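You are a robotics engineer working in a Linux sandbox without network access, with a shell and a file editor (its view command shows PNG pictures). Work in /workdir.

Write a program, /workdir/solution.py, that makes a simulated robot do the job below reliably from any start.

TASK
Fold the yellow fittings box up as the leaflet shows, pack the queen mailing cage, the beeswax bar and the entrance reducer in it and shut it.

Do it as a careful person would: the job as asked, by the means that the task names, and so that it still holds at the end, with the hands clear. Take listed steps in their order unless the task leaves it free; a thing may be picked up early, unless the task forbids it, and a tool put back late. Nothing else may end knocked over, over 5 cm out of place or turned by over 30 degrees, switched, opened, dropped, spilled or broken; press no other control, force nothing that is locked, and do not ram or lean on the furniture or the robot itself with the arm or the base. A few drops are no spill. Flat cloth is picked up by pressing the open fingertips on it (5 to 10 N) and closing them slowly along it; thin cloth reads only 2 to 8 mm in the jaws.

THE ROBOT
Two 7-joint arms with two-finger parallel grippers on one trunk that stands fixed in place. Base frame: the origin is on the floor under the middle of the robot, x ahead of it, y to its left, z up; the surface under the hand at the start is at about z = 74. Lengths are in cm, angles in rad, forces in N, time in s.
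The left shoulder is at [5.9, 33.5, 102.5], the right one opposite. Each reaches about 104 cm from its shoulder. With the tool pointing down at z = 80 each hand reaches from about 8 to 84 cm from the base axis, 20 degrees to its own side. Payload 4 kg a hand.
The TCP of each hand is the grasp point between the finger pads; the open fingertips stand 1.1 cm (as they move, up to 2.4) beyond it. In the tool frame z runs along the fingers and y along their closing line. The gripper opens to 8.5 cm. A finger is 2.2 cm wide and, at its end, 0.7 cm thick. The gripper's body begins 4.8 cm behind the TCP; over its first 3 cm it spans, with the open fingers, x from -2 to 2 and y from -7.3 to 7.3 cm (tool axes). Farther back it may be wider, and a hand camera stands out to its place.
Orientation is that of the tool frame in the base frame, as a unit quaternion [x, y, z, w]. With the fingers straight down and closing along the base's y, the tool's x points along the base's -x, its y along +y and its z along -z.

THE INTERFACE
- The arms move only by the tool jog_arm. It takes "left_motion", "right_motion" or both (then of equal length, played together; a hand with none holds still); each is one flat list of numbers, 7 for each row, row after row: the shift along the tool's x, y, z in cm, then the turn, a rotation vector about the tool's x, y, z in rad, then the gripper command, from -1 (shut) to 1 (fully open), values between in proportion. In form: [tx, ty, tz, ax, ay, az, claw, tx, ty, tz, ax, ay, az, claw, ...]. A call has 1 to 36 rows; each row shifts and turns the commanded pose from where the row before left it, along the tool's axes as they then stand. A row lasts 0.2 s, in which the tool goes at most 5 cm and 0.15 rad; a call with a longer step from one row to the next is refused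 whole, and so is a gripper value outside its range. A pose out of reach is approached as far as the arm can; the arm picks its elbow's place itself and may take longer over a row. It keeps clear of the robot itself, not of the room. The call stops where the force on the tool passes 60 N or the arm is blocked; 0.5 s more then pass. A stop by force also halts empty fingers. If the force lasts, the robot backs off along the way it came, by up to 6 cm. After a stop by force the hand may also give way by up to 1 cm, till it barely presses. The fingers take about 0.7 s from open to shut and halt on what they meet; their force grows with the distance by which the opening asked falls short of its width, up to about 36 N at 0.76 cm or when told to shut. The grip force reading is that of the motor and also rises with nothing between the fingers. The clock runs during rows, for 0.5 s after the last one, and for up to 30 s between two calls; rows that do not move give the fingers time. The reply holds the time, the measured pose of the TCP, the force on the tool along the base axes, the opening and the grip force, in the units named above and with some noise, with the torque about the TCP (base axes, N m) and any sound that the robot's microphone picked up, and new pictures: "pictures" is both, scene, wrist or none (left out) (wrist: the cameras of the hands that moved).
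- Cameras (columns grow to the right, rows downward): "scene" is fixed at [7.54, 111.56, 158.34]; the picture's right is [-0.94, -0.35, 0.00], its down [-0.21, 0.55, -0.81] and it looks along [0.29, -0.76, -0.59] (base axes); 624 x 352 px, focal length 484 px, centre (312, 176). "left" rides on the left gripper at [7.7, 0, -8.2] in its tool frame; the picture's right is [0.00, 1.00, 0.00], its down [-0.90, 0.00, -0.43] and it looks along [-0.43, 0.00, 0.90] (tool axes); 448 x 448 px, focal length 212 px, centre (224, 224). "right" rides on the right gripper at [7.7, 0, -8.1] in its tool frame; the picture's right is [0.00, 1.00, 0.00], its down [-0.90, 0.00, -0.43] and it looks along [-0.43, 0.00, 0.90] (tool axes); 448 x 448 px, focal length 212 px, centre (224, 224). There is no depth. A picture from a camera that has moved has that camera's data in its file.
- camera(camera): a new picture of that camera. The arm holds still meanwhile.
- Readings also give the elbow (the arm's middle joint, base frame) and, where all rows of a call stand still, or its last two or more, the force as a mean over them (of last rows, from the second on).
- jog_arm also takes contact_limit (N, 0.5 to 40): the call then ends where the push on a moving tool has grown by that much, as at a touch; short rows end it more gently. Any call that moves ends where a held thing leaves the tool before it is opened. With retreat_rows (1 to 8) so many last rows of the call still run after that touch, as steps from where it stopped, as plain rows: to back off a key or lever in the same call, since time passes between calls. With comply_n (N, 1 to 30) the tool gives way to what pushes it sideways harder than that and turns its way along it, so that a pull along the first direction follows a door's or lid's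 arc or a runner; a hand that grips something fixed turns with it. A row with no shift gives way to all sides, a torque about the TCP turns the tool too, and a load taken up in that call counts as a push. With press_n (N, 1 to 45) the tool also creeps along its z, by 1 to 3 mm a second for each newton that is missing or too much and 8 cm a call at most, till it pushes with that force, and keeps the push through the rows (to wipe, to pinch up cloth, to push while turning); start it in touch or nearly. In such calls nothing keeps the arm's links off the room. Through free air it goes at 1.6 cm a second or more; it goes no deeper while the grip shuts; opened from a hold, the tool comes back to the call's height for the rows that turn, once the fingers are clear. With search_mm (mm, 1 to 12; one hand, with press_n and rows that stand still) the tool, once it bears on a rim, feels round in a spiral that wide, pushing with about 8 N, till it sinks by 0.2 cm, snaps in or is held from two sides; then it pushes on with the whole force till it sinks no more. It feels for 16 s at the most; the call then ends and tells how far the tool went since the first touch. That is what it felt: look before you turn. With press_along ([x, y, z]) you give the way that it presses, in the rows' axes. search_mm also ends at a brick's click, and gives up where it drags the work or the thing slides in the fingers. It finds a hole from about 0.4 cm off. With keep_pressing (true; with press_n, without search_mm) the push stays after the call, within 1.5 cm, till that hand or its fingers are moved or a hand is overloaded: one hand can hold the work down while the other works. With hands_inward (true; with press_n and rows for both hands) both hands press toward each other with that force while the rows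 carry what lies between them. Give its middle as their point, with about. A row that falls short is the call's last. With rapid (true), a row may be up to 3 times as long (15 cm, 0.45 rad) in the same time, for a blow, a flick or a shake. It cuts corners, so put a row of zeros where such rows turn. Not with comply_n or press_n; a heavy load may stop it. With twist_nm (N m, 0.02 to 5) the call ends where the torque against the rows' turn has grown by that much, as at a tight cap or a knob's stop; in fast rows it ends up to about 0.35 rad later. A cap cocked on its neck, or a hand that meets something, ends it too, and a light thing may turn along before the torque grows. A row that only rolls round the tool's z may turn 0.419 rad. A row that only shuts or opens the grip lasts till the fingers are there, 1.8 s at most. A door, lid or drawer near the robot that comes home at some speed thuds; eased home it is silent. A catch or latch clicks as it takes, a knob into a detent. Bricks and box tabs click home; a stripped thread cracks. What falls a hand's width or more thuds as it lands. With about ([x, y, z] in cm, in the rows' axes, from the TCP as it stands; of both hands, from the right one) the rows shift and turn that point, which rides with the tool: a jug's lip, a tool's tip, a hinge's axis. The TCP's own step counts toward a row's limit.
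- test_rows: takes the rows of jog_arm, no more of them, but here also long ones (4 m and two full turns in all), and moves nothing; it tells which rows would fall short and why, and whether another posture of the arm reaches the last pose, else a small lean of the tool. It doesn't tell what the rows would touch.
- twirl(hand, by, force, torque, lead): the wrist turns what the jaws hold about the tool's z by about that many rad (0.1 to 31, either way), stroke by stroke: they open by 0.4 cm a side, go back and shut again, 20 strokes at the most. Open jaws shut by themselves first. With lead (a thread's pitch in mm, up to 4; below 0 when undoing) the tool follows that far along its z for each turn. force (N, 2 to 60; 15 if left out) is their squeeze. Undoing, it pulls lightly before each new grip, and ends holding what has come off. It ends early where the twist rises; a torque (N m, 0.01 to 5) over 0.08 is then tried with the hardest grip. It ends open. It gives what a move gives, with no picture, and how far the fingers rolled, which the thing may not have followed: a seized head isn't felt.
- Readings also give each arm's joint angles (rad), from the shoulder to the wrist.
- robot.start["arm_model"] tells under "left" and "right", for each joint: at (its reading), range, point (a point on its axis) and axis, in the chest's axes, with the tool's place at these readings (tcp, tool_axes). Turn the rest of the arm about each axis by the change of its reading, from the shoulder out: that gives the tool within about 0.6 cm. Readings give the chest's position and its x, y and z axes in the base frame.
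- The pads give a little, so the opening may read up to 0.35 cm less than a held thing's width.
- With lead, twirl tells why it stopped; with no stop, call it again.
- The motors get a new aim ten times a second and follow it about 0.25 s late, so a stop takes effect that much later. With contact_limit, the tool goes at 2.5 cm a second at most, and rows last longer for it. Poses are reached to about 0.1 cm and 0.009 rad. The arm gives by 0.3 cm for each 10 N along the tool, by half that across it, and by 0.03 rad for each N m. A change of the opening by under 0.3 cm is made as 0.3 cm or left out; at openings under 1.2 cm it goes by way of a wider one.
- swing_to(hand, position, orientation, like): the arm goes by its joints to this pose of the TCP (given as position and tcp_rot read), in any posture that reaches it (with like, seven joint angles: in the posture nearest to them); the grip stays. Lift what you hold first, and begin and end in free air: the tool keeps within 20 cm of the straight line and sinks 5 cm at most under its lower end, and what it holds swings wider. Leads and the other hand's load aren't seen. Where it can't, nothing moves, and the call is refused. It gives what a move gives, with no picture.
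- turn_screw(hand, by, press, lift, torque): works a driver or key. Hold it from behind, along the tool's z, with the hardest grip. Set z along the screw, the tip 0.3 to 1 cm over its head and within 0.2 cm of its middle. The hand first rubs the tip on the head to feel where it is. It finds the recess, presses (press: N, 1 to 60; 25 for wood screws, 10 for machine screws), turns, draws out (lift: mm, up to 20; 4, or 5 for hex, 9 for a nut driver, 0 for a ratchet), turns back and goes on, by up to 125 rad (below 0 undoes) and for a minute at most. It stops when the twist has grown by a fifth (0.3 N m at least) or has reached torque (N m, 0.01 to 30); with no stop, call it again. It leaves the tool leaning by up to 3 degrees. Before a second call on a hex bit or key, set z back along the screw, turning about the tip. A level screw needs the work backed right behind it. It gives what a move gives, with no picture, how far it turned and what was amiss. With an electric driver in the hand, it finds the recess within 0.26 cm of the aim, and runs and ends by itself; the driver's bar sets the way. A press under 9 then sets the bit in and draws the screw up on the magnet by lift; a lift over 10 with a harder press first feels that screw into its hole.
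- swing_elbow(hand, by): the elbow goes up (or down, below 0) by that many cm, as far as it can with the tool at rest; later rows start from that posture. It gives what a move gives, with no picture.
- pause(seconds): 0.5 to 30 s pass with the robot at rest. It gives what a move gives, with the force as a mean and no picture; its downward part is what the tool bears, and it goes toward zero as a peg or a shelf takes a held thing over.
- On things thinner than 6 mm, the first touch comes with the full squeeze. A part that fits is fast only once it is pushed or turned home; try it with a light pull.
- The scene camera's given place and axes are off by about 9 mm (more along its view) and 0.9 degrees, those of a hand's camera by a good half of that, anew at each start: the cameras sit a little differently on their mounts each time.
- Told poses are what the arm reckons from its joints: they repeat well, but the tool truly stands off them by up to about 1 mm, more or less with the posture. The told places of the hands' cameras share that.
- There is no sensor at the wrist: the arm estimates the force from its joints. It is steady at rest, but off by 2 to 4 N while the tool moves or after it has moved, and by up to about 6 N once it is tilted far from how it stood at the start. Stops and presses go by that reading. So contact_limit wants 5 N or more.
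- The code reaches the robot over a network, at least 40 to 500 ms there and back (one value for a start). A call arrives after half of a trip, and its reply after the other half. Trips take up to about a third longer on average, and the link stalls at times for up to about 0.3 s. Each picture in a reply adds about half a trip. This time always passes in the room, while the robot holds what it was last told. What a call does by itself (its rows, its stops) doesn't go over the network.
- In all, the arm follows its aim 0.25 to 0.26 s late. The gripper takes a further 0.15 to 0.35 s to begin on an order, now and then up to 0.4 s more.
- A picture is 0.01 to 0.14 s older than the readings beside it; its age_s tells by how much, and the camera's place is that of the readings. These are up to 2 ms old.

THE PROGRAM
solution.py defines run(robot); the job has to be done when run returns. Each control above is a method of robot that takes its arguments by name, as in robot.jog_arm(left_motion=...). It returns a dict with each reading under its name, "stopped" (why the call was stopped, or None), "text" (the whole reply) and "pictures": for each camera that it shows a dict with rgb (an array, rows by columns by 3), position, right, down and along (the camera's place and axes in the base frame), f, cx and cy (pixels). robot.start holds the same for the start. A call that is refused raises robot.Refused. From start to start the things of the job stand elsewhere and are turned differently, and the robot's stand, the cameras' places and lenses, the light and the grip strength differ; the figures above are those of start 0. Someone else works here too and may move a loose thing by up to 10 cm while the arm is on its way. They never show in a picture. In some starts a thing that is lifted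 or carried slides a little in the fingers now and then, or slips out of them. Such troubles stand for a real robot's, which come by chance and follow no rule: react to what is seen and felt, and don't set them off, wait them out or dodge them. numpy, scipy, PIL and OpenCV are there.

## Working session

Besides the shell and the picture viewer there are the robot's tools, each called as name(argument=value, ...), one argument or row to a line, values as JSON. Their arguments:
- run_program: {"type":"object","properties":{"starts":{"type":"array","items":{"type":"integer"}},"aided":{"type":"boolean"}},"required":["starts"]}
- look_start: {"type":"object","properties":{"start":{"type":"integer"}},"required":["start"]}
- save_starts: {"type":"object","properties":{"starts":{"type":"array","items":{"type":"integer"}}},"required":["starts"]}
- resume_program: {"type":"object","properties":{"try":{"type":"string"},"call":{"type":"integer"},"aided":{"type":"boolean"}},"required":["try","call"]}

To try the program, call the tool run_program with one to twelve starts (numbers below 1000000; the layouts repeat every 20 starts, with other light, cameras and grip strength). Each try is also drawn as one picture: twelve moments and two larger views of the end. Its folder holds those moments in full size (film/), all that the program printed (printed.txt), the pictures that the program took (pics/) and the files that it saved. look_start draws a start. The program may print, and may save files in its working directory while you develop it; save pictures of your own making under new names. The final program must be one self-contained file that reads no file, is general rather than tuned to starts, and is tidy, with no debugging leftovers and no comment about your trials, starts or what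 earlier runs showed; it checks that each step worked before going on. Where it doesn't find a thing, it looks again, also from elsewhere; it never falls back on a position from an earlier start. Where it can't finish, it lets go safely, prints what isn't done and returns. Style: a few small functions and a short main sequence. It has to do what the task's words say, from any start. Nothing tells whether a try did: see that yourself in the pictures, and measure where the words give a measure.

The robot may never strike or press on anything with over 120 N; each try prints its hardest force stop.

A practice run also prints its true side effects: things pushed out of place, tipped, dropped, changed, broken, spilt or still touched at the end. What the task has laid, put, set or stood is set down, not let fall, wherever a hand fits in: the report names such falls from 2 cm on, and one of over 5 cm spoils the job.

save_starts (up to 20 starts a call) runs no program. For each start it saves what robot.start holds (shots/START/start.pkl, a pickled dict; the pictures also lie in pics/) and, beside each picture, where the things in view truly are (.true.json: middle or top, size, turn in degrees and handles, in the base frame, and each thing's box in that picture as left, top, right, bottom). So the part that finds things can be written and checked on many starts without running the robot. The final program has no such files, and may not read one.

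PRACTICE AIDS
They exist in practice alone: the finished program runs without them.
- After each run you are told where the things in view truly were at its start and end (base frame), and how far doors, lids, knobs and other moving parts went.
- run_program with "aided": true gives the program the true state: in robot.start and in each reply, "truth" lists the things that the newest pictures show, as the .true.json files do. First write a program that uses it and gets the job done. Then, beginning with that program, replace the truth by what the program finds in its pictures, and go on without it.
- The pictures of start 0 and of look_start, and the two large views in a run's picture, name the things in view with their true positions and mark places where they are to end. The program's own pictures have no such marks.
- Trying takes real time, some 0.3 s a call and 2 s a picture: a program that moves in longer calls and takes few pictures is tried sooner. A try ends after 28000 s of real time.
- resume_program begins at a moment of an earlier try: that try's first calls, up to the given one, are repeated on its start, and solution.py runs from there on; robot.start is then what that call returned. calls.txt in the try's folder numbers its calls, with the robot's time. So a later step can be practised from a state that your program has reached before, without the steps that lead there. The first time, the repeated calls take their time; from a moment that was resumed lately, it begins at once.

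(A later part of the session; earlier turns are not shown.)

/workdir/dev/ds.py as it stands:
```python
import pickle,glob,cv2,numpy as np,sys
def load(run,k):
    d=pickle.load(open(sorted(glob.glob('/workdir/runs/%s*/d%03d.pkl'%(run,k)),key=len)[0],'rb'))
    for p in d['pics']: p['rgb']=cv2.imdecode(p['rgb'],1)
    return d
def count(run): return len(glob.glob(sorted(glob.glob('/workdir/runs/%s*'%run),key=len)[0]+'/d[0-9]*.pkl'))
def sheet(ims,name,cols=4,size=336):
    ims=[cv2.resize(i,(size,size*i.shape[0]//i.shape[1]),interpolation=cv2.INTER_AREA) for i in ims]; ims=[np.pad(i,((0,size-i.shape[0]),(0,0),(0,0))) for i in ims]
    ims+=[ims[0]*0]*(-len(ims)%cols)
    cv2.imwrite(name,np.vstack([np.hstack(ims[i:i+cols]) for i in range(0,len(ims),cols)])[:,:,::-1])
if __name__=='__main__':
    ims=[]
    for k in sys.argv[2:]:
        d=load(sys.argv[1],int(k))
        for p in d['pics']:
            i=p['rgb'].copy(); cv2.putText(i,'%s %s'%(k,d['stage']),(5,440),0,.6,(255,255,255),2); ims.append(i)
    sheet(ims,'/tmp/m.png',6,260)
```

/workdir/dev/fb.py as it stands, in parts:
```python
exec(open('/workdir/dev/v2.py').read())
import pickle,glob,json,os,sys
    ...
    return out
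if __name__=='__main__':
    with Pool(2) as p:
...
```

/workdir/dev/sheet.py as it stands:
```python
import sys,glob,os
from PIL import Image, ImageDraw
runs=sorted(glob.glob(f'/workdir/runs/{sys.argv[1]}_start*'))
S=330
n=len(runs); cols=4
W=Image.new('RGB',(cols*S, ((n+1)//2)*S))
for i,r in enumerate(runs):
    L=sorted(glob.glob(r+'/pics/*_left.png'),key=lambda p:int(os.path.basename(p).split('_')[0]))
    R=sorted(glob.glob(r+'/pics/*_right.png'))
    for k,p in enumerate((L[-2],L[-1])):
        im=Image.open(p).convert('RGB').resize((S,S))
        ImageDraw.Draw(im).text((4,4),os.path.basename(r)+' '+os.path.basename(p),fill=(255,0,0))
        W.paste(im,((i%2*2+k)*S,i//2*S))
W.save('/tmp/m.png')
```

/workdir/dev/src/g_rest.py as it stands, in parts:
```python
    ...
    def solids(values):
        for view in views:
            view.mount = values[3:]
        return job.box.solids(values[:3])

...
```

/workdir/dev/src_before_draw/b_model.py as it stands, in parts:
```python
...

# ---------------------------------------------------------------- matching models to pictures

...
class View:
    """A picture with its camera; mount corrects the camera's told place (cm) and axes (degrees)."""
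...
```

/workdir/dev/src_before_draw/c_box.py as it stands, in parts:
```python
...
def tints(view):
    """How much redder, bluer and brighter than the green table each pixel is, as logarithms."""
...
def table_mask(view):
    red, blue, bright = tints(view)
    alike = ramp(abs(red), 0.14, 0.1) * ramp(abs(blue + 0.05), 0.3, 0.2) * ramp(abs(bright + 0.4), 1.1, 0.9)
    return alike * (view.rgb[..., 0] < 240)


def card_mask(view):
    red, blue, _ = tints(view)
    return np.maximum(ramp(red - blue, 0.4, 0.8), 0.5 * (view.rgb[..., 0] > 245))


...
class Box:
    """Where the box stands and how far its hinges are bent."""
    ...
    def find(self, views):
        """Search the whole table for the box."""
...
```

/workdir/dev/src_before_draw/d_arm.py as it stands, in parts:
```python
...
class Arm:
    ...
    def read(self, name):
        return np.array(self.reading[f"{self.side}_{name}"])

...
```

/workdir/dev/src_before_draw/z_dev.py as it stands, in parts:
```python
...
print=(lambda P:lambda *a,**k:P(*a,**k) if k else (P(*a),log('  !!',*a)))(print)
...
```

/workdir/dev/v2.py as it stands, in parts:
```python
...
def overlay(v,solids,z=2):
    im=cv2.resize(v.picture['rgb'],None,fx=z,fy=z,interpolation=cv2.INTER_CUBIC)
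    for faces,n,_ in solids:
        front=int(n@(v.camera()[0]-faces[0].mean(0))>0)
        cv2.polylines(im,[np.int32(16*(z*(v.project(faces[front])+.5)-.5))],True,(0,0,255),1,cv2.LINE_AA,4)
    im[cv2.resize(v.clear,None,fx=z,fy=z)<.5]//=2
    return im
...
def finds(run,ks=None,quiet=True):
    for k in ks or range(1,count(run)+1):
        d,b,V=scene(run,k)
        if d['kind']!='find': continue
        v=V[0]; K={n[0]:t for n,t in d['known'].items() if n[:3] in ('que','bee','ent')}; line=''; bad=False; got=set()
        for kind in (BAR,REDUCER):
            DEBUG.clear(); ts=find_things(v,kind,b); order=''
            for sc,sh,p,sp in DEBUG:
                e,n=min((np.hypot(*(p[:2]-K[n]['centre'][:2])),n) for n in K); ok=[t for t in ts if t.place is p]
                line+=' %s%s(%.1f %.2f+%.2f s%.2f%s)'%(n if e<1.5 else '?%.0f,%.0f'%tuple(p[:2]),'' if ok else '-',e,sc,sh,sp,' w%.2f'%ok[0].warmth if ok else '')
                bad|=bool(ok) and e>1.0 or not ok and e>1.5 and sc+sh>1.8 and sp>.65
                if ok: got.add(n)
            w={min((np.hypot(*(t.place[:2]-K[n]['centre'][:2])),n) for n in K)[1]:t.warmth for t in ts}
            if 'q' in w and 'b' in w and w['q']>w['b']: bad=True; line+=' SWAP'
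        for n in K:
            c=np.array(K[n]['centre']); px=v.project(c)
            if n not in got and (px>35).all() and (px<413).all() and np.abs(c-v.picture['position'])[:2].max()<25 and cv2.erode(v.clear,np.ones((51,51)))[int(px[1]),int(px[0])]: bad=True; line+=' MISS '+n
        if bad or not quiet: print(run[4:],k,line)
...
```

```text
truly, parts that move: yellow fittings box right side turns from 90 (shut) to 0 (open) degrees: 0 at the start, 0 to 159.9 on the way, 89.6 at the end; yellow fittings box right back ear turns from 90 (shut) to 0 (open) degrees: 0 at the start, -74.1 to 90 on the way, 89.4 at the end; yellow fittings box back wall turns from 90 (shut) to 0 (open) degrees: -0 at the start, -1.3 to 90.5 on the way, 87.5 at the end; yellow fittings box right front ear turns from 90 (shut) to 0 (open) degrees: -0 at the start, -74.2 to 106.4 on the way, 89.6 at the end; yellow fittings box right lid wing turns from 90 (shut) to 0 (open) degrees: 0 at the start, 0 to 113.4 on the way, 88 at the end; yellow fittings box inner wall turns from 90 (shut) to 0 (open) degrees: 0 at the start, 0 to 120.1 on the way, 87.7 at the end; yellow fittings box wall top turns from 90 (shut) to 0 (open) degrees: -0 at the start, -0 to 95 on the way, 91.5 at the end; yellow fittings box front wall turns from 90 (shut) to 0 (open) degrees: -0 at the start, -0.1 to 92.5 on the way, 89.4 at the end
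The box is folded, packed and shut.

start 513: the program ran to its end; ended at 1280 s after 567 calls; force stops 0; side effects: none; picture: runs/084_start513/film.png
truly, at the start (base frame, cm): yellow fittings box middle [42.0, 14.2, 74.1], turned 16.0 degrees; queen mailing cage middle [49.8, -12.6, 75.0], turned -171.0 degrees; yellow fittings box inside top [41.9, 14.3, 74.3], turned 16.0 degrees; beeswax bar middle [61.2, -16.7, 74.9], turned -165.0 degrees; entrance reducer middle [47.5, -7.2, 74.9], turned -179.0 degrees; yellow fittings box right side middle [52.6, 17.3, 74.1], turned to 0.0 degrees (shut 90.0, open 0.0); yellow fittings box right back ear middle [49.8, 26.9, 74.1], turned to 0.0 degrees (shut 90.0, open 0.0); yellow fittings box back wall middle [39.1, 23.8, 74.1], turned to -0.0 degrees (shut 90.0, open 0.0); yellow fittings box right front ear middle [55.5, 7.5, 74.1], turned to -0.0 degrees (shut 90.0, open 0.0); fittings box leaflet middle [74.0, 29.5, 87.3], turned -93.0 degrees; yellow fittings box right lid wing middle [46.0, 36.1, 74.1], turned to 0.0 degrees (shut 90.0, open 0.0); yellow fittings box front wall middle [44.8, 4.5, 74.1], turned to -0.0 degrees (shut 90.0, open 0.0); yellow fittings box lid middle [36.4, 33.0, 74.1], turned to 0.0 degrees (shut 90.0, open 0.0); yellow fittings box wall top middle [45.6, 1.9, 74.1], turned to -0.0 degrees (shut 90.0, open 0.0); yellow fittings box left side middle [31.4, 11.1, 74.1], turned to 0.0 degrees (shut 90.0, open 0.0); yellow fittings box left back ear middle [28.6, 20.7, 74.1], turned to 0.0 degrees (shut 90.0, open 0.0)
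truly, at the end (base frame, cm): yellow fittings box inside top [43.2, 20.0, 74.3], turned 0.0 degrees; yellow fittings box wall top middle [43.2, 12.5, 79.0], turned to 89.5 degrees (shut 90.0, open 0.0); yellow fittings box front wall middle [43.2, 12.2, 76.6], turned to 89.4 degrees (shut 90.0, open 0.0); yellow fittings box inner wall middle [43.2, 12.9, 76.6], turned to 89.6 degrees (shut 90.0, open 0.0); yellow fittings box lid flap middle [43.2, 13.4, 76.7], turned to 85.8 degrees (shut 90.0, open 0.0); yellow fittings box lid middle [43.2, 20.6, 78.8], turned to 93.9 degrees (shut 90.0, open 0.0); yellow fittings box back wall middle [43.2, 27.6, 76.6], turned to 87.4 degrees (shut 90.0, open 0.0); yellow fittings box right side middle [51.9, 19.9, 76.6], turned to 89.4 degrees (shut 90.0, open 0.0); yellow fittings box left lid wing middle [34.9, 20.3, 76.9], turned to 88.2 degrees (shut 90.0, open 0.0); yellow fittings box left side middle [34.5, 19.9, 76.6], turned to 89.4 degrees (shut 90.0, open 0.0); fittings box leaflet middle [74.0, 29.5, 87.3], turned -93.0 degrees
truly, parts that move: yellow fittings box right side turns from 90 (shut) to 0 (open) degrees: 0 at the start, 0 to 159.7 on the way, 89.4 at the end; yellow fittings box right back ear turns from 90 (shut) to 0 (open) degrees: 0 at the start, -73.7 to 90.1 on the way, 89.4 at the end; yellow fittings box back wall turns from 90 (shut) to 0 (open) degrees: -0 at the start, -1.6 to 90.5 on the way, 87.4 at the end; yellow fittings box right front ear turns from 90 (shut) to 0 (open) degrees: -0 at the start, -73.7 to 107 on the way, 89.6 at the end; yellow fittings box right lid wing turns from 90 (shut) to 0 (open) degrees: 0 at the start, 0 to 111.5 on the way, 88.3 at the end; yellow fittings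 box front wall turns from 90 (shut) to 0 (open) degrees: -0 at the start, -0.1 to 92.5 on the way, 89.4 at the end; yellow fittings box lid turns from 90 (shut) to 0 (open) degrees: 0 at the start, -0.6 to 93.9 on the way, 93.9 at the end; yellow fittings box wall top turns from 90 (shut) to 0 (open) degrees: -0 at the start, -0 to 93.4 on the way, 89.5 at the end
The box is folded, packed and shut.

start 514: the program ran to its end; ended at 1400 s after 651 calls; force stops 0; side effects: none; picture: runs/084_start514/film.png
truly, at the start (base frame, cm): yellow fittings box middle [42.9, 17.8, 74.1], turned -26.0 degrees; queen mailing cage middle [46.0, -13.7, 75.0], turned 101.0 degrees; yellow fittings box inside top [42.9, 17.9, 74.3], turned -26.0 degrees; beeswax bar middle [63.9, -2.8, 74.9], turned 176.0 degrees; entrance reducer middle [43.9, -1.2, 75.2], turned 69.0 degrees; yellow fittings box back wall middle [47.3, 26.8, 74.1], turned to -0.0 degrees (shut 90.0, open 0.0); yellow fittings box right back ear middle [57.2, 22.0, 74.1], turned to 0.0 degrees (shut 90.0, open 0.0); yellow fittings box right side middle [52.8, 12.9, 74.1], turned to 0.0 degrees (shut 90.0, open 0.0); yellow fittings box lid middle [51.4, 35.4, 74.1], turned to 0.0 degrees (shut 90.0, open 0.0); yellow fittings box right lid wing middle [60.6, 31.3, 74.1], turned to 0.0 degrees (shut 90.0, open 0.0); yellow fittings box left back ear middle [37.3, 31.6, 74.1], turned to 0.0 degrees (shut 90.0, open 0.0); yellow fittings box left side middle [32.9, 22.6, 74.1], turned to -0.0 degrees (shut 90.0, open 0.0); yellow fittings box front wall middle [38.5, 8.7, 74.1], turned to -0.0 degrees (shut 90.0, open 0.0); yellow fittings box left lid wing middle [42.5, 40.1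, 74.1], turned to 0.0 degrees (shut 90.0, open 0.0); yellow fittings box right front ear middle [48.3, 3.7, 74.1], turned to -0.0 degrees (shut 90.0, open 0.0); yellow fittings box wall top middle [37.3, 6.3, 74.1], turned to -0.0 degrees (shut 90.0, open 0.0)
truly, at the end (base frame, cm): yellow fittings box inside top [43.8, 19.6, 74.3], turned 0.0 degrees; yellow fittings box wall top middle [43.8, 12.1, 79.0], turned to 90.2 degrees (shut 90.0, open 0.0); yellow fittings box front wall middle [43.8, 11.7, 76.6], turned to 89.4 degrees (shut 90.0, open 0.0); yellow fittings box lid flap middle [43.8, 12.9, 76.8], turned to 86.2 degrees (shut 90.0, open 0.0); yellow fittings box inner wall middle [43.8, 12.5, 76.6], turned to 88.9 degrees (shut 90.0, open 0.0); yellow fittings box lid middle [43.8, 20.1, 78.8], turned to 93.5 degrees (shut 90.0, open 0.0); yellow fittings box right lid wing middle [52.1, 19.9, 77.0], turned to 88.2 degrees (shut 90.0, open 0.0); yellow fittings box right side middle [52.5, 19.5, 76.6], turned to 89.4 degrees (shut 90.0, open 0.0); yellow fittings box back wall middle [43.8, 27.2, 76.6], turned to 87.4 degrees (shut 90.0, open 0.0); yellow fittings box left lid wing middle [35.6, 19.8, 77.0], turned to 88.3 degrees (shut 90.0, open 0.0); yellow fittings box left side middle [35.1, 19.4, 76.6], turned to 89.4 degrees (shut 90.0, open 0.0); fittings box leaflet middle [82.5, 25.0, 87.3], turned -81.0 degrees
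truly, parts that move: yellow fittings box back wall turns from 90 (shut) to 0 (open) degrees: -0 at the start, -1.1 to 90.5 on the way, 87.4 at the end; yellow fittings box right back ear turns from 90 (shut) to 0 (open) degrees: 0 at the start, -71.3 to 90 on the way, 89.4 at the end; yellow fittings box right side turns from 90 (shut) to 0 (open) degrees: 0 at the start, 0 to 159 on the way, 89.4 at the end; yellow fittings box lid turns from 90 (shut) to 0 (open) degrees: 0 at the start, -0.4 to 93.5 on the way, 93.5 at the end; yellow fittings box right lid wing turns from 90 (shut) to 0 (open) degrees: 0 at the start, 0 to 109.2 on the way, 88.2 at the end; yellow fittings box left back ear turns from 90 (shut) to 0 (open) degrees: 0 at the start, -73 to 89.4 on the way, 89.4 at the end; yellow fittings box left side turns from 90 (shut) to 0 (open) degrees: -0 at the start, -0 to 159.5 on the way, 89.4 at the end; yellow fittings box front wall turns from 90 (shut) to 0 (open) degrees: -0 at the start, -0.1 to 92.5 on the way, 89.4 at the end
crease: it found no way there; nothing moved
pack: the thing is not between the fingers
The box is folded, packed and shut.

start 515: the program ran to its end; ended at 1174 s after 570 calls; force stops 0; side effects: none; picture: runs/084_start515/film.png
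truly, at the start (base frame, cm): yellow fittings box middle [47.8, 9.0, 74.1], turned -17.0 degrees; queen mailing cage middle [34.6, -13.4, 75.0], turned -100.0 degrees; yellow fittings box inside top [47.8, 9.2, 74.3], turned -17.0 degrees; beeswax bar middle [48.8, -16.8, 74.9], turned -59.0 degrees; entrance reducer middle [72.4, -8.4, 74.9], turned -179.0 degrees; yellow fittings box back wall middle [50.6, 18.7, 74.1], turned to -0.0 degrees (shut 90.0, open 0.0); yellow fittings box right back ear middle [61.2, 15.5, 74.1], turned to 0.0 degrees (shut 90.0, open 0.0); yellow fittings box inner wall middle [43.3, -5.8, 74.1], turned to 0.0 degrees (shut 90.0, open 0.0); yellow fittings box right side middle [58.4, 5.9, 74.1], turned to 0.0 degrees (shut 90.0, open 0.0); yellow fittings box right front ear middle [55.4, -3.9, 74.1], turned to -0.0 degrees (shut 90.0, open 0.0); yellow fittings box wall top middle [44.1, -3.2, 74.1], turned to -0.0 degrees (shut 90.0, open 0.0); yellow fittings box lid middle [53.3, 27.9, 74.1], turned to 0.0 degrees (shut 90.0, open 0.0); yellow fittings box left back ear middle [40.0, 21.8, 74.1], turned to 0.0 degrees (shut 90.0, open 0.0); yellow fittings box right lid wing middle [63.0, 25.3, 74.1], turned to 0.0 degrees (shut 90.0, open 0.0); yellow fittings box left side middle [37.1, 12.2, 74.1], turned to 0.0 degrees (shut 90.0, open 0.0); yellow fittings box front wall middle [44.9, -0.6, 74.1], turned to -0.0 degrees (shut 90.0, open 0.0)
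truly, at the end (base frame, cm): yellow fittings box inside top [44.0, 19.9, 74.3], turned 0.0 degrees; yellow fittings box wall top middle [43.9, 12.4, 79.0], turned to 89.5 degrees (shut 90.0, open 0.0); yellow fittings box front wall middle [43.9, 12.1, 76.6], turned to 89.4 degrees (shut 90.0, open 0.0); yellow fittings box inner wall middle [43.9, 12.8, 76.6], turned to 89.6 degrees (shut 90.0, open 0.0); yellow fittings box lid flap middle [43.9, 13.2, 76.5], turned to 85.1 degrees (shut 90.0, open 0.0); yellow fittings box lid middle [44.0, 20.5, 78.7], turned to 94.5 degrees (shut 90.0, open 0.0); yellow fittings box back wall middle [44.0, 27.5, 76.6], turned to 87.5 degrees (shut 90.0, open 0.0); yellow fittings box right side middle [52.6, 19.7, 76.6], turned to 89.6 degrees (shut 90.0, open 0.0); yellow fittings box left lid wing middle [35.7, 20.3, 76.9], turned to 88.3 degrees (shut 90.0, open 0.0); yellow fittings box left side middle [35.3, 19.8, 76.6], turned to 89.6 degrees (shut 90.0, open 0.0); fittings box leaflet middle [80.2, 16.1, 87.3], turned -86.0 degrees; slotted separator middle [54.0, 78.5, 78.7], turned -90.0 degrees; follower board middle [59.0, 78.5, 81.7], turned -90.0 degrees
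truly, parts that move: yellow fittings box back wall turns from 90 (shut) to 0 (open) degrees: -0 at the start, -1 to 90.5 on the way, 87.5 at the end; yellow fittings box right back ear turns from 90 (shut) to 0 (open) degrees: 0 at the start, -64.5 to 90.1 on the way, 89.5 at the end; yellow fittings box inner wall turns from 90 (shut) to 0 (open) degrees: 0 at the start, 0 to 120.2 on the way, 89.6 at the end; yellow fittings box right side turns from 90 (shut) to 0 (open) degrees: 0 at the start, 0 to 157.3 on the way, 89.6 at the end; yellow fittings box right front ear turns from 90 (shut) to 0 (open) degrees: -0 at the start, -64.5 to 106 on the way, 89.6 at the end; yellow fittings box wall top turns from 90 (shut) to 0 (open) degrees: -0 at the start, -0 to 94.3 on the way, 89.5 at the end; yellow fittings box lid turns from 90 (shut) to 0 (open) degrees: 0 at the start, -0.4 to 94.5 on the way, 94.5 at the end; yellow fittings box left back ear turns from 90 (shut) to 0 (open) degrees: 0 at the start, -72.5 to 89.5 on the way, 89.5 at the end
The box is folded, packed and shut.

start 516: the program ran to its end; ended at 1238 s after 605 calls; force stops 0; side effects: none; picture: runs/084_start516/film.png
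truly, at the start (base frame, cm): yellow fittings box middle [35.7, 20.1, 74.1], turned 7.0 degrees; queen mailing cage middle [56.1, -3.7, 75.0], turned -153.0 degrees; yellow fittings box inside top [35.7, 20.3, 74.3], turned 7.0 degrees; beeswax bar middle [36.9, -4.1, 74.9], turned 31.0 degrees; entrance reducer middle [44.8, -19.3, 74.9], turned -11.0 degrees; fittings box leaflet middle [67.1, 27.4, 87.3], turned -88.0 degrees; yellow fittings box right back ear middle [45.5, 31.4, 74.1], turned to 0.0 degrees (shut 90.0, open 0.0); yellow fittings box right lid wing middle [43.2, 41.1, 74.1], turned to 0.0 degrees (shut 90.0, open 0.0); yellow fittings box right side middle [46.7, 21.5, 74.1], turned to 0.0 degrees (shut 90.0, open 0.0); yellow fittings box inner wall middle [37.6, 4.7, 74.1], turned to 0.0 degrees (shut 90.0, open 0.0); yellow fittings box back wall middle [34.5, 30.1, 74.1], turned to -0.0 degrees (shut 90.0, open 0.0); yellow fittings box lid middle [33.3, 39.6, 74.1], turned to 0.0 degrees (shut 90.0, open 0.0); yellow fittings box right front ear middle [48.0, 11.3, 74.1], turned to -0.0 degrees (shut 90.0, open 0.0); yellow fittings box wall top middle [37.3, 7.4, 74.1], turned to -0.0 degrees (shut 90.0, open 0.0); yellow fittings box front wall middle [37.0, 10.1, 74.1], turned to -0.0 degrees (shut 90.0, open 0.0); yellow fittings box lid flap middle [32.2, 48.6, 74.1], turned to 0.0 degrees (shut 90.0, open 0.0)
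truly, at the end (base frame, cm): yellow fittings box inside top [37.0, 20.1, 74.3], turned 0.0 degrees; yellow fittings box wall top middle [37.0, 12.6, 78.9], turned to 90.8 degrees (shut 90.0, open 0.0); yellow fittings box front wall middle [37.0, 12.3, 76.6], turned to 89.4 degrees (shut 90.0, open 0.0); yellow fittings box lid flap middle [37.0, 13.4, 76.4], turned to 84.6 degrees (shut 90.0, open 0.0); yellow fittings box lid middle [37.0, 20.7, 78.6], turned to 95.0 degrees (shut 90.0, open 0.0); yellow fittings box back wall middle [37.0, 27.7, 76.6], turned to 87.5 degrees (shut 90.0, open 0.0); yellow fittings box right side middle [45.7, 19.9, 76.6], turned to 89.7 degrees (shut 90.0, open 0.0); yellow fittings box left lid wing middle [28.8, 20.5, 76.8], turned to 88.0 degrees (shut 90.0, open 0.0); yellow fittings box left side middle [28.3, 20.0, 76.6], turned to 89.6 degrees (shut 90.0, open 0.0); fittings box leaflet middle [67.1, 27.4, 87.3], turned -88.0 degrees
truly, parts that move: yellow fittings box right back ear turns from 90 (shut) to 0 (open) degrees: 0 at the start, -75.8 to 90.1 on the way, 89.4 at the end; yellow fittings box right lid wing turns from 90 (shut) to 0 (open) degrees: 0 at the start, 0 to 109.6 on the way, 88.1 at the end; yellow fittings box right side turns from 90 (shut) to 0 (open) degrees: 0 at the start, 0 to 160.2 on the way, 89.7 at the end; yellow fittings box inner wall turns from 90 (shut) to 0 (open) degrees: 0 at the start, 0 to 120.5 on the way, 88.4 at the end; yellow fittings box back wall turns from 90 (shut) to 0 (open) degrees: -0 at the start, -1.7 to 90.5 on the way, 87.5 at the end; yellow fittings box lid turns from 90 (shut) to 0 (open) degrees: 0 at the start, -0.7 to 95 on the way, 95 at the end; yellow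 fittings box right front ear turns from 90 (shut) to 0 (open) degrees: -0 at the start, -75.9 to 107.4 on the way, 89.6 at the end; yellow fittings box wall top turns from 90 (shut) to 0 (open) degrees: -0 at the start, -0 to 95 on the way, 90.8 at the end
The box is folded, packed and shut.

start 517: the program ran to its end; ended at 1366 s after 635 calls; force stops 0; side effects: none; picture: runs/084_start517/film.png
truly, at the start (base frame, cm): yellow fittings box middle [57.3, 8.9, 74.1], turned -15.0 degrees; queen mailing cage middle [38.3, -14.6, 75.0], turned -157.0 degrees; yellow fittings box inside top [57.4, 9.0, 74.3], turned -15.0 degrees; beeswax bar middle [53.1, -20.6, 74.9], turned 161.0 degrees; entrance reducer middle [65.4, -29.7, 74.9], turned -176.0 degrees; yellow fittings box left side middle [46.6, 11.7, 74.1], turned to 0.0 degrees (shut 90.0, open 0.0); yellow fittings box inner wall middle [53.4, -6.1, 74.1], turned to 0.0 degrees (shut 90.0, open 0.0); yellow fittings box left front ear middle [44.0, 1.7, 74.1], turned to -0.0 degrees (shut 90.0, open 0.0); yellow fittings box left back ear middle [49.2, 21.4, 74.1], turned to 0.0 degrees (shut 90.0, open 0.0); yellow fittings box wall top middle [54.1, -3.5, 74.1], turned to -0.0 degrees (shut 90.0, open 0.0); yellow fittings box front wall middle [54.8, -0.9, 74.1], turned to -0.0 degrees (shut 90.0, open 0.0); yellow fittings box back wall middle [59.9, 18.6, 74.1], turned to -0.0 degrees (shut 90.0, open 0.0); yellow fittings box right front ear middle [65.4, -3.8, 74.1], turned to -0.0 degrees (shut 90.0, open 0.0); yellow fittings box left lid wing middle [52.6, 30.7, 74.1], turned to 0.0 degrees (shut 90.0, open 0.0); yellow fittings box right side middle [68.0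, 6.1, 74.1], turned to 0.0 degrees (shut 90.0, open 0.0); yellow fittings box lid middle [62.3, 27.9, 74.1], turned to 0.0 degrees (shut 90.0, open 0.0)
truly, at the end (base frame, cm): yellow fittings box inside top [43.7, 15.0, 74.3], turned 0.0 degrees; yellow fittings box wall top middle [43.7, 7.5, 79.0], turned to 87.4 degrees (shut 90.0, open 0.0); yellow fittings box front wall middle [43.7, 7.2, 76.6], turned to 89.4 degrees (shut 90.0, open 0.0); yellow fittings box inner wall middle [43.7, 7.9, 76.6], turned to 91.7 degrees (shut 90.0, open 0.0); yellow fittings box lid flap middle [43.7, 8.3, 76.7], turned to 86.0 degrees (shut 90.0, open 0.0); yellow fittings box lid middle [43.7, 15.6, 78.8], turned to 93.7 degrees (shut 90.0, open 0.0); yellow fittings box back wall middle [43.7, 22.6, 76.6], turned to 87.4 degrees (shut 90.0, open 0.0); yellow fittings box right lid wing middle [52.0, 15.3, 77.0], turned to 88.4 degrees (shut 90.0, open 0.0); yellow fittings box right side middle [52.4, 14.9, 76.6], turned to 89.4 degrees (shut 90.0, open 0.0); yellow fittings box left lid wing middle [35.5, 15.3, 77.0], turned to 88.5 degrees (shut 90.0, open 0.0); yellow fittings box left side middle [35.0, 14.9, 76.6], turned to 89.4 degrees (shut 90.0, open 0.0); fittings box leaflet middle [83.0, 18.9, 87.3], turned -101.0 degrees; slotted separator middle [54.0, 73.5, 78.7], turned -90.0 degrees; follower board middle [59.0, 73.5, 81.7], turned -90.0 degrees; board rack middle [56.5, 73.5, 76.1], turned -90.0 degrees
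truly, parts that move: yellow fittings box left side turns from 90 (shut) to 0 (open) degrees: 0 at the start, 0 to 159.6 on the way, 89.4 at the end; yellow fittings box inner wall turns from 90 (shut) to 0 (open) degrees: 0 at the start, 0 to 121.1 on the way, 91.7 at the end; yellow fittings box left front ear turns from 90 (shut) to 0 (open) degrees: -0 at the start, -73.3 to 105.6 on the way, 89.6 at the end; yellow fittings box left back ear turns from 90 (shut) to 0 (open) degrees: 0 at the start, -73.3 to 89.4 on the way, 89.4 at the end; yellow fittings box wall top turns from 90 (shut) to 0 (open) degrees: -0 at the start, -0 to 89.2 on the way, 87.4 at the end; yellow fittings box front wall turns from 90 (shut) to 0 (open) degrees: -0 at the start, -0.1 to 92.4 on the way, 89.4 at the end; yellow fittings box back wall turns from 90 (shut) to 0 (open) degrees: -0 at the start, -1.7 to 90.5 on the way, 87.4 at the end; yellow fittings box right front ear turns from 90 (shut) to 0 (open) degrees: -0 at the start, -73.4 to 105.3 on the way, 89.6 at the end
pack: the thing is not between the fingers
pack: stopped in row 4 (right hand): the held thing left the tool; the commanded pose is now the measured one
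The box is folded, packed and shut.

start 518: the program ran to its end; ended at 1256 s after 602 calls; force stops 0; side effects: none; picture: runs/084_start518/film.png
truly, at the start (base frame, cm): yellow fittings box middle [44.7, 12.0, 74.1], turned 10.0 degrees; queen mailing cage middle [42.7, -16.2, 75.0], turned -27.0 degrees; yellow fittings box inside top [44.7, 12.2, 74.3], turned 10.0 degrees; beeswax bar middle [60.9, -1.8, 74.9], turned 25.0 degrees; entrance reducer middle [54.4, -15.3, 74.9], turned 39.0 degrees; yellow fittings box right side middle [55.6, 14.0, 74.1], turned to 0.0 degrees (shut 90.0, open 0.0); yellow fittings box right back ear middle [53.8, 23.8, 74.1], turned to 0.0 degrees (shut 90.0, open 0.0); yellow fittings box back wall middle [42.9, 21.9, 74.1], turned to -0.0 degrees (shut 90.0, open 0.0); yellow fittings box right front ear middle [57.4, 3.9, 74.1], turned to -0.0 degrees (shut 90.0, open 0.0); yellow fittings box right lid wing middle [51.0, 33.4, 74.1], turned to 0.0 degrees (shut 90.0, open 0.0); yellow fittings box front wall middle [46.5, 2.1, 74.1], turned to -0.0 degrees (shut 90.0, open 0.0); yellow fittings box lid middle [41.2, 31.3, 74.1], turned to 0.0 degrees (shut 90.0, open 0.0); yellow fittings box inner wall middle [47.5, -3.2, 74.1], turned to 0.0 degrees (shut 90.0, open 0.0); yellow fittings box wall top middle [47.0, -0.6, 74.1], turned to -0.0 degrees (shut 90.0, open 0.0); yellow fittings box left side middle [33.8, 10.0, 74.1], turned to 0.0 degrees (shut 90.0, open 0.0); yellow fittings box left back ear middle [32.1, 19.9, 74.1], turned to 0.0 degrees (shut 90.0, open 0.0)
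truly, at the end (base frame, cm): yellow fittings box inside top [43.2, 20.1, 74.3], turned 0.0 degrees; yellow fittings box wall top middle [43.2, 12.6, 79.0], turned to 90.5 degrees (shut 90.0, open 0.0); yellow fittings box front wall middle [43.2, 12.3, 76.6], turned to 89.4 degrees (shut 90.0, open 0.0); yellow fittings box inner wall middle [43.2, 13.0, 76.6], turned to 88.7 degrees (shut 90.0, open 0.0); yellow fittings box lid flap middle [43.2, 13.5, 76.7], turned to 85.8 degrees (shut 90.0, open 0.0); yellow fittings box lid middle [43.2, 20.7, 78.8], turned to 93.9 degrees (shut 90.0, open 0.0); yellow fittings box back wall middle [43.2, 27.7, 76.6], turned to 87.4 degrees (shut 90.0, open 0.0); yellow fittings box right lid wing middle [51.4, 20.4, 76.9], turned to 88.1 degrees (shut 90.0, open 0.0); yellow fittings box right side middle [51.9, 20.0, 76.6], turned to 89.4 degrees (shut 90.0, open 0.0); yellow fittings box left lid wing middle [34.9, 20.4, 76.9], turned to 88.1 degrees (shut 90.0, open 0.0); yellow fittings box left side middle [34.5, 20.0, 76.6], turned to 89.4 degrees (shut 90.0, open 0.0); fittings box leaflet middle [72.8, 36.8, 87.3], turned -87.0 degrees
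truly, parts that move: yellow fittings box right side turns from 90 (shut) to 0 (open) degrees: 0 at the start, 0 to 160 on the way, 89.4 at the end; yellow fittings box right back ear turns from 90 (shut) to 0 (open) degrees: 0 at the start, -73.7 to 90 on the way, 89.4 at the end; yellow fittings box back wall turns from 90 (shut) to 0 (open) degrees: -0 at the start, -1 to 90.5 on the way, 87.4 at the end; yellow fittings box right front ear turns from 90 (shut) to 0 (open) degrees: -0 at the start, -73.8 to 106.8 on the way, 89.6 at the end; yellow fittings box right lid wing turns from 90 (shut) to 0 (open) degrees: 0 at the start, 0 to 109.7 on the way, 88.1 at the end; yellow fittings box front wall turns from 90 (shut) to 0 (open) degrees: -0 at the start, -0.1 to 92.5 on the way, 89.4 at the end; yellow fittings box lid turns from 90 (shut) to 0 (open) degrees: 0 at the start, -0.4 to 93.9 on the way, 93.9 at the end; yellow fittings box inner wall turns from 90 (shut) to 0 (open) degrees: 0 at the start, -1.2 to 121.2 on the way, 88.7 at the end
clear_away: a finger came down on something beside the thing
The box is folded, packed and shut.

start 519: the program ran to its end; ended at 1343 s after 554 calls; force stops 0; side effects: none; picture: runs/084_start519/film.png
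truly, at the start (base frame, cm): yellow fittings box middle [43.4, 14.1, 74.1], turned -15.0 degrees; queen mailing cage middle [43.5, -12.7, 75.0], turned 53.0 degrees; yellow fittings box inside top [43.5, 14.2, 74.3], turned -15.0 degrees; beeswax bar middle [60.6, -10.8, 74.9], turned -135.0 degrees; entrance reducer middle [57.0, -19.0, 74.9], turned -9.0 degrees; yellow fittings box back wall middle [46.0, 23.8, 74.1], turned to -0.0 degrees (shut 90.0, open 0.0); yellow fittings box left side middle [32.7, 16.9, 74.1], turned to 0.0 degrees (shut 90.0, open 0.0); yellow fittings box left back ear middle [35.3, 26.5, 74.1], turned to 0.0 degrees (shut 90.0, open 0.0); yellow fittings box lid middle [48.4, 33.0, 74.1], turned to 0.0 degrees (shut 90.0, open 0.0); yellow fittings box right side middle [54.1, 11.2, 74.1], turned to 0.0 degrees (shut 90.0, open 0.0); yellow fittings box right back ear middle [56.7, 20.9, 74.1], turned to 0.0 degrees (shut 90.0, open 0.0); yellow fittings box front wall middle [40.9, 4.3, 74.1], turned to -0.0 degrees (shut 90.0, open 0.0); yellow fittings box inner wall middle [39.5, -1.0, 74.1], turned to 0.0 degrees (shut 90.0, open 0.0); yellow fittings box left lid wing middle [38.8, 35.9, 74.1], turned to 0.0 degrees (shut 90.0, open 0.0); yellow fittings box left front ear middle [30.1, 6.9, 74.1], turned to -0.0 degrees (shut 90.0, open 0.0); yellow fittings box right front ear middle [51.5, 1.3, 74.1], turned to -0.0 degrees (shut 90.0, open 0.0)
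truly, at the end (base frame, cm): yellow fittings box inside top [44.2, 20.1, 74.3], turned 0.0 degrees; yellow fittings box wall top middle [44.1, 12.6, 78.9], turned to 90.8 degrees (shut 90.0, open 0.0); yellow fittings box front wall middle [44.1, 12.2, 76.6], turned to 89.4 degrees (shut 90.0, open 0.0); yellow fittings box inner wall middle [44.1, 12.9, 76.6], turned to 88.3 degrees (shut 90.0, open 0.0); yellow fittings box lid flap middle [44.1, 13.4, 76.7], turned to 85.7 degrees (shut 90.0, open 0.0); yellow fittings box lid middle [44.2, 20.6, 78.8], turned to 93.9 degrees (shut 90.0, open 0.0); yellow fittings box back wall middle [44.2, 27.7, 76.6], turned to 87.4 degrees (shut 90.0, open 0.0); yellow fittings box right lid wing middle [52.4, 20.3, 76.9], turned to 88.2 degrees (shut 90.0, open 0.0); yellow fittings box right side middle [52.9, 19.8, 76.6], turned to 89.4 degrees (shut 90.0, open 0.0); yellow fittings box left lid wing middle [35.9, 20.4, 76.9], turned to 88.0 degrees (shut 90.0, open 0.0); yellow fittings box left side middle [35.5, 20.0, 76.6], turned to 89.5 degrees (shut 90.0, open 0.0); fittings box leaflet middle [82.5, 17.7, 87.3], turned -100.0 degrees; slotted separator middle [54.0, 78.5, 78.7], turned -90.0 degrees; follower board middle [59.0, 78.5, 81.7], turned -90.0 degrees; board rack middle [56.5, 78.5, 76.1], turned -90.0 degrees
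truly, parts that move: yellow fittings box back wall turns from 90 (shut) to 0 (open) degrees: -0 at the start, -1.5 to 90.5 on the way, 87.4 at the end; yellow fittings box left side turns from 90 (shut) to 0 (open) degrees: 0 at the start, 0 to 159.6 on the way, 89.5 at the end; yellow fittings box left back ear turns from 90 (shut) to 0 (open) degrees: 0 at the start, -73.5 to 89.4 on the way, 89.4 at the end; yellow fittings box lid turns from 90 (shut) to 0 (open) degrees: 0 at the start, -0.6 to 93.9 on the way, 93.9 at the end; yellow fittings box right side turns from 90 (shut) to 0 (open) degrees: 0 at the start, 0 to 159.8 on the way, 89.4 at the end; yellow fittings box right back ear turns from 90 (shut) to 0 (open) degrees: 0 at the start, -73.9 to 90 on the way, 89.4 at the end; yellow fittings box front wall turns from 90 (shut) to 0 (open) degrees: -0 at the start, -0 to 92.2 on the way, 89.4 at the end; yellow fittings box inner wall turns from 90 (shut) to 0 (open) degrees: 0 at the start, -0.3 to 120.4 on the way, 88.3 at the end
The box is folded, packed and shut.
```

```bash
cd /workdir && python3 dev/sheet.py 084
```

```text
(no output)
```

View /tmp/m.png

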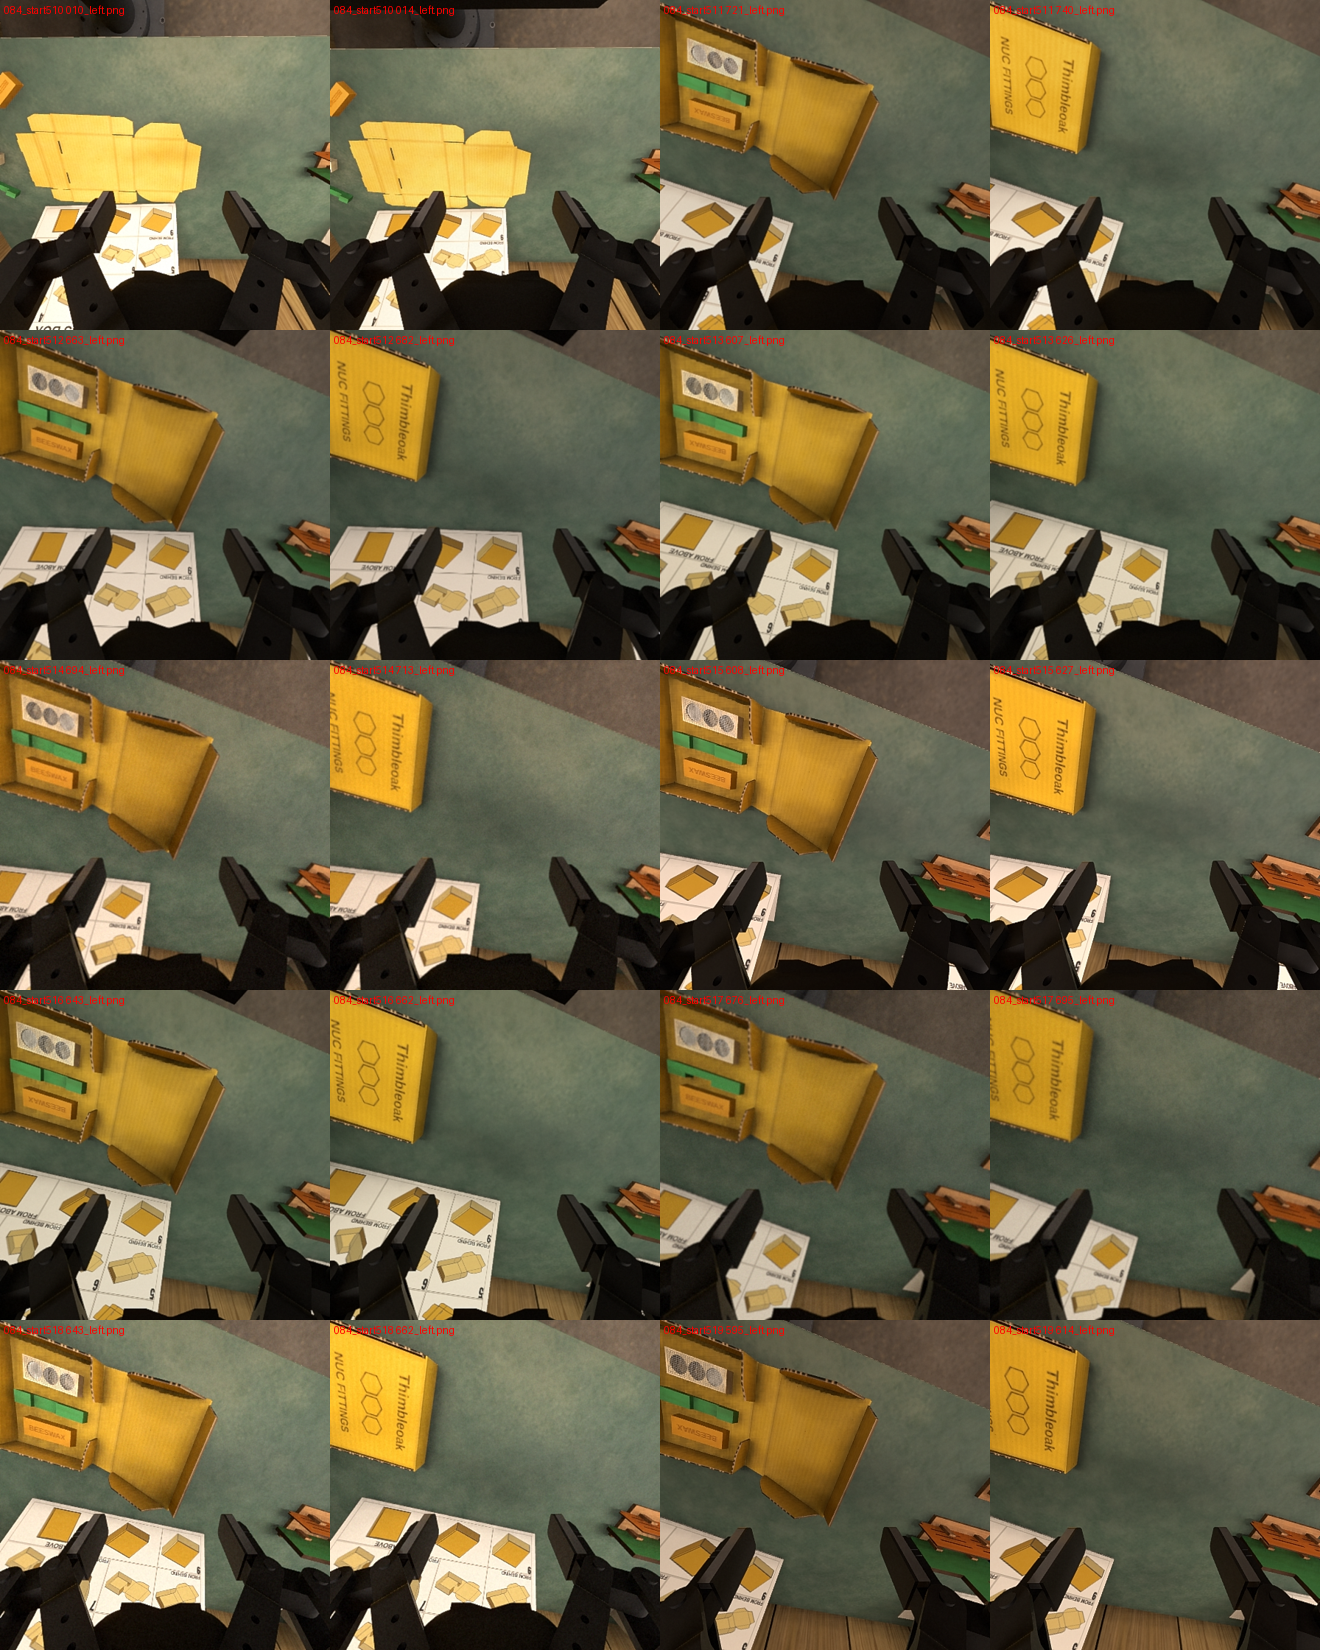

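save_starts(
  starts=[510,530,550,570,590,610,630,650,670,690,523,543,563,583,527,547,567,537,557,577],
)

```text
shots/510: start.pkl, pics/000_scene.true.json, pics/000_right.true.json, pics/000_left.true.json
shots/530: start.pkl, pics/000_scene.true.json, pics/000_right.true.json, pics/000_left.true.json
shots/550: start.pkl, pics/000_scene.true.json, pics/000_right.true.json, pics/000_left.true.json
shots/570: start.pkl, pics/000_scene.true.json, pics/000_right.true.json, pics/000_left.true.json
shots/590: start.pkl, pics/000_scene.true.json, pics/000_right.true.json, pics/000_left.true.json
shots/610: start.pkl, pics/000_scene.true.json, pics/000_right.true.json, pics/000_left.true.json
shots/630: start.pkl, pics/000_scene.true.json, pics/000_right.true.json, pics/000_left.true.json
shots/650: start.pkl, pics/000_scene.true.json, pics/000_right.true.json, pics/000_left.true.json
shots/670: start.pkl, pics/000_scene.true.json, pics/000_right.true.json, pics/000_left.true.json
shots/690: start.pkl, pics/000_scene.true.json, pics/000_right.true.json, pics/000_left.true.json
shots/523: start.pkl, pics/000_scene.true.json, pics/000_right.true.json, pics/000_left.true.json
shots/543: start.pkl, pics/000_scene.true.json, pics/000_right.true.json, pics/000_left.true.json
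shots/563: start.pkl, pics/000_scene.true.json, pics/000_right.true.json, pics/000_left.true.json
shots/583: start.pkl, pics/000_scene.true.json, pics/000_right.true.json, pics/000_left.true.json
shots/527: start.pkl, pics/000_scene.true.json, pics/000_right.true.json, pics/000_left.true.json
shots/547: start.pkl, pics/000_scene.true.json, pics/000_right.true.json, pics/000_left.true.json
shots/567: start.pkl, pics/000_scene.true.json, pics/000_right.true.json, pics/000_left.true.json
shots/537: start.pkl, pics/000_scene.true.json, pics/000_right.true.json, pics/000_left.true.json
shots/557: start.pkl, pics/000_scene.true.json, pics/000_right.true.json, pics/000_left.true.json
shots/577: start.pkl, pics/000_scene.true.json, pics/000_right.true.json, pics/000_left.true.json
```

```bash
cd /workdir && cat > dev/fb2.py <<'E'
exec(open('/workdir/dev/v2.py').read())
import pickle,glob,json,os,sys
st=pickle.load(open('/workdir/shots/510/start.pkl','rb'))
V=[View(st['pictures'][s],8.5) for s in ('left','right')]
b=Box(); q=b.find(V); print(q,b.place)
ims=[]
for v in V:
    ims+=[overlay(v,b.solids(),1),np.uint8(np.dstack([127+127*(card_mask(v)-table_mask(v))*v.clear]*3))]
    r,bl,br=tints(v); ims.append(np.uint8(np.dstack([np.clip(255*(r-bl),0,255)]*3)))
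sheet(ims,'/tmp/m.png',3,448)
E
python3 dev/fb2.py
```

```text
0.62535393 [53.12  3.31 -1.63]
```

View /tmp/m.png

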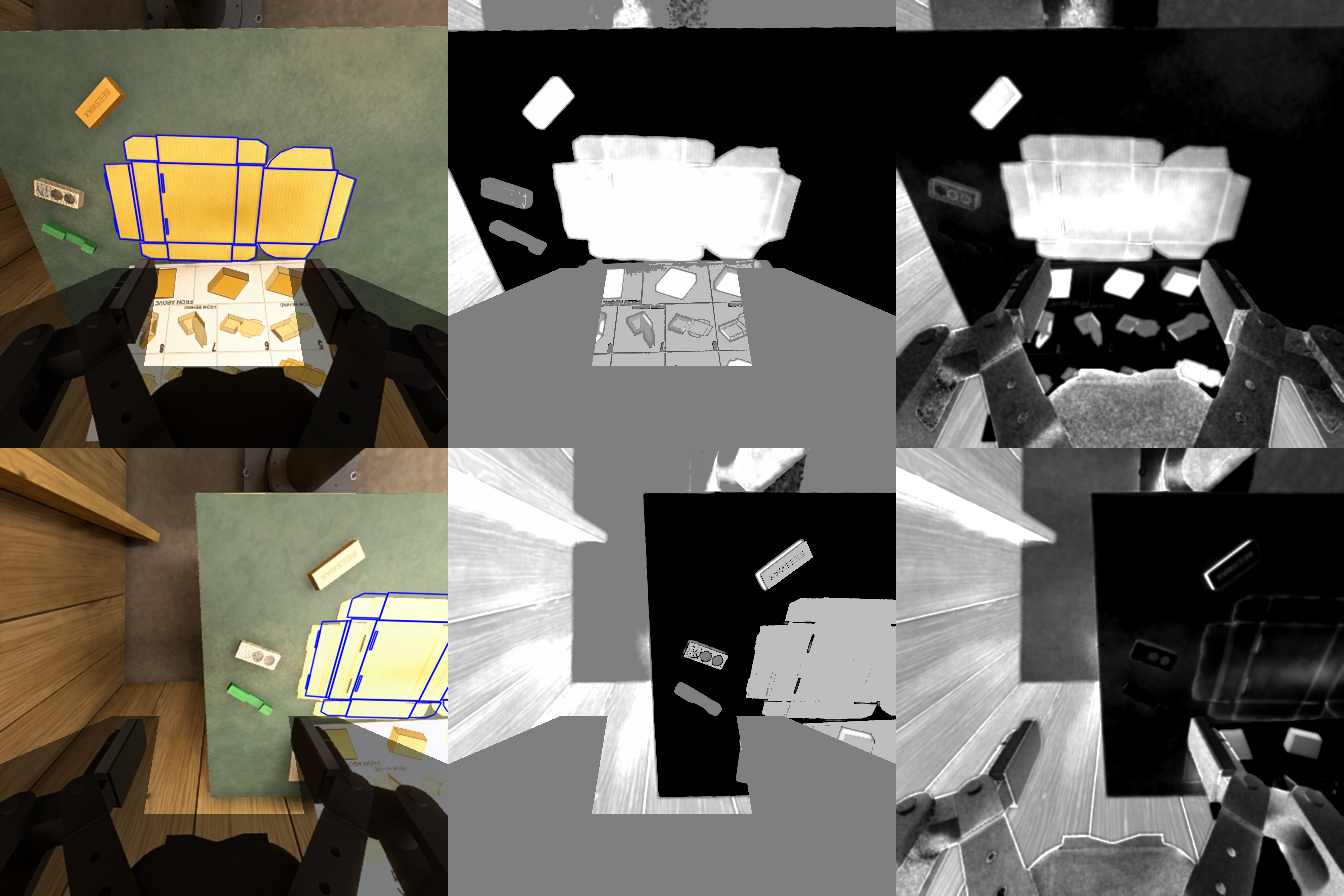

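```bash
cd /workdir && ls runs/084_start510/pics; cat runs/084_start510/pics/001_left.json; cat > dev/fb2.py <<'E'
exec(open('/workdir/dev/v2.py').read())
import pickle,glob,json,os,sys
from PIL import Image
def pic(p):
    j=json.load(open(p[:-4]+'.json')); j['rgb']=np.array(Image.open(p).convert('RGB')); 
    for k in ('position','right','down','along'): j[k]=np.array(j[k])
    return j
if __name__=='__main__':
  d='/workdir/runs/084_start510/pics/'
  L=sorted(glob.glob(d+'*left.png'))[1:]; R=sorted(glob.glob(d+'*right.png'))[1:]
  ims=[]
  for l,r in zip(L,R):
    V=[View(pic(l),8.5),View(pic(r),8.5)]
    b=Box(); q=b.find(V); print(q,b.place)
    for v in V:
        ims+=[overlay(v,b.solids(),1),np.uint8(np.dstack([127+127*(card_mask(v)-table_mask(v))*v.clear]*3))]
  sheet(ims,'/tmp/m.png',4,330)
E
python3 dev/fb2.py
```

```text
000_left.json
000_left.png
000_right.json
000_right.png
000_scene.json
000_scene.png
001_left.json
001_left.png
002_right.json
002_right.png
007_left.json
007_left.png
008_right.json
008_right.png
010_left.json
010_left.png
011_right.json
011_right.png
014_left.json
014_left.png
015_right.json
015_right.png
{"position": [37.52, 8.46, 115.26], "right": [0.0005, 1.0, 0.0016], "down": [0.903, -0.0011, 0.4298], "along": [0.4298, 0.0013, -0.903], "f": 212.1, "cx": 224.0, "cy": 224.0, "age_s": 0.045}0.14820331 [67.94 11.13 54.1 ]
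0.12758727 [ 58.09   9.99 -65.86]
0.20481524 [70.26 15.04 65.31]
0.19452772 [70.51 15.05 66.33]
```

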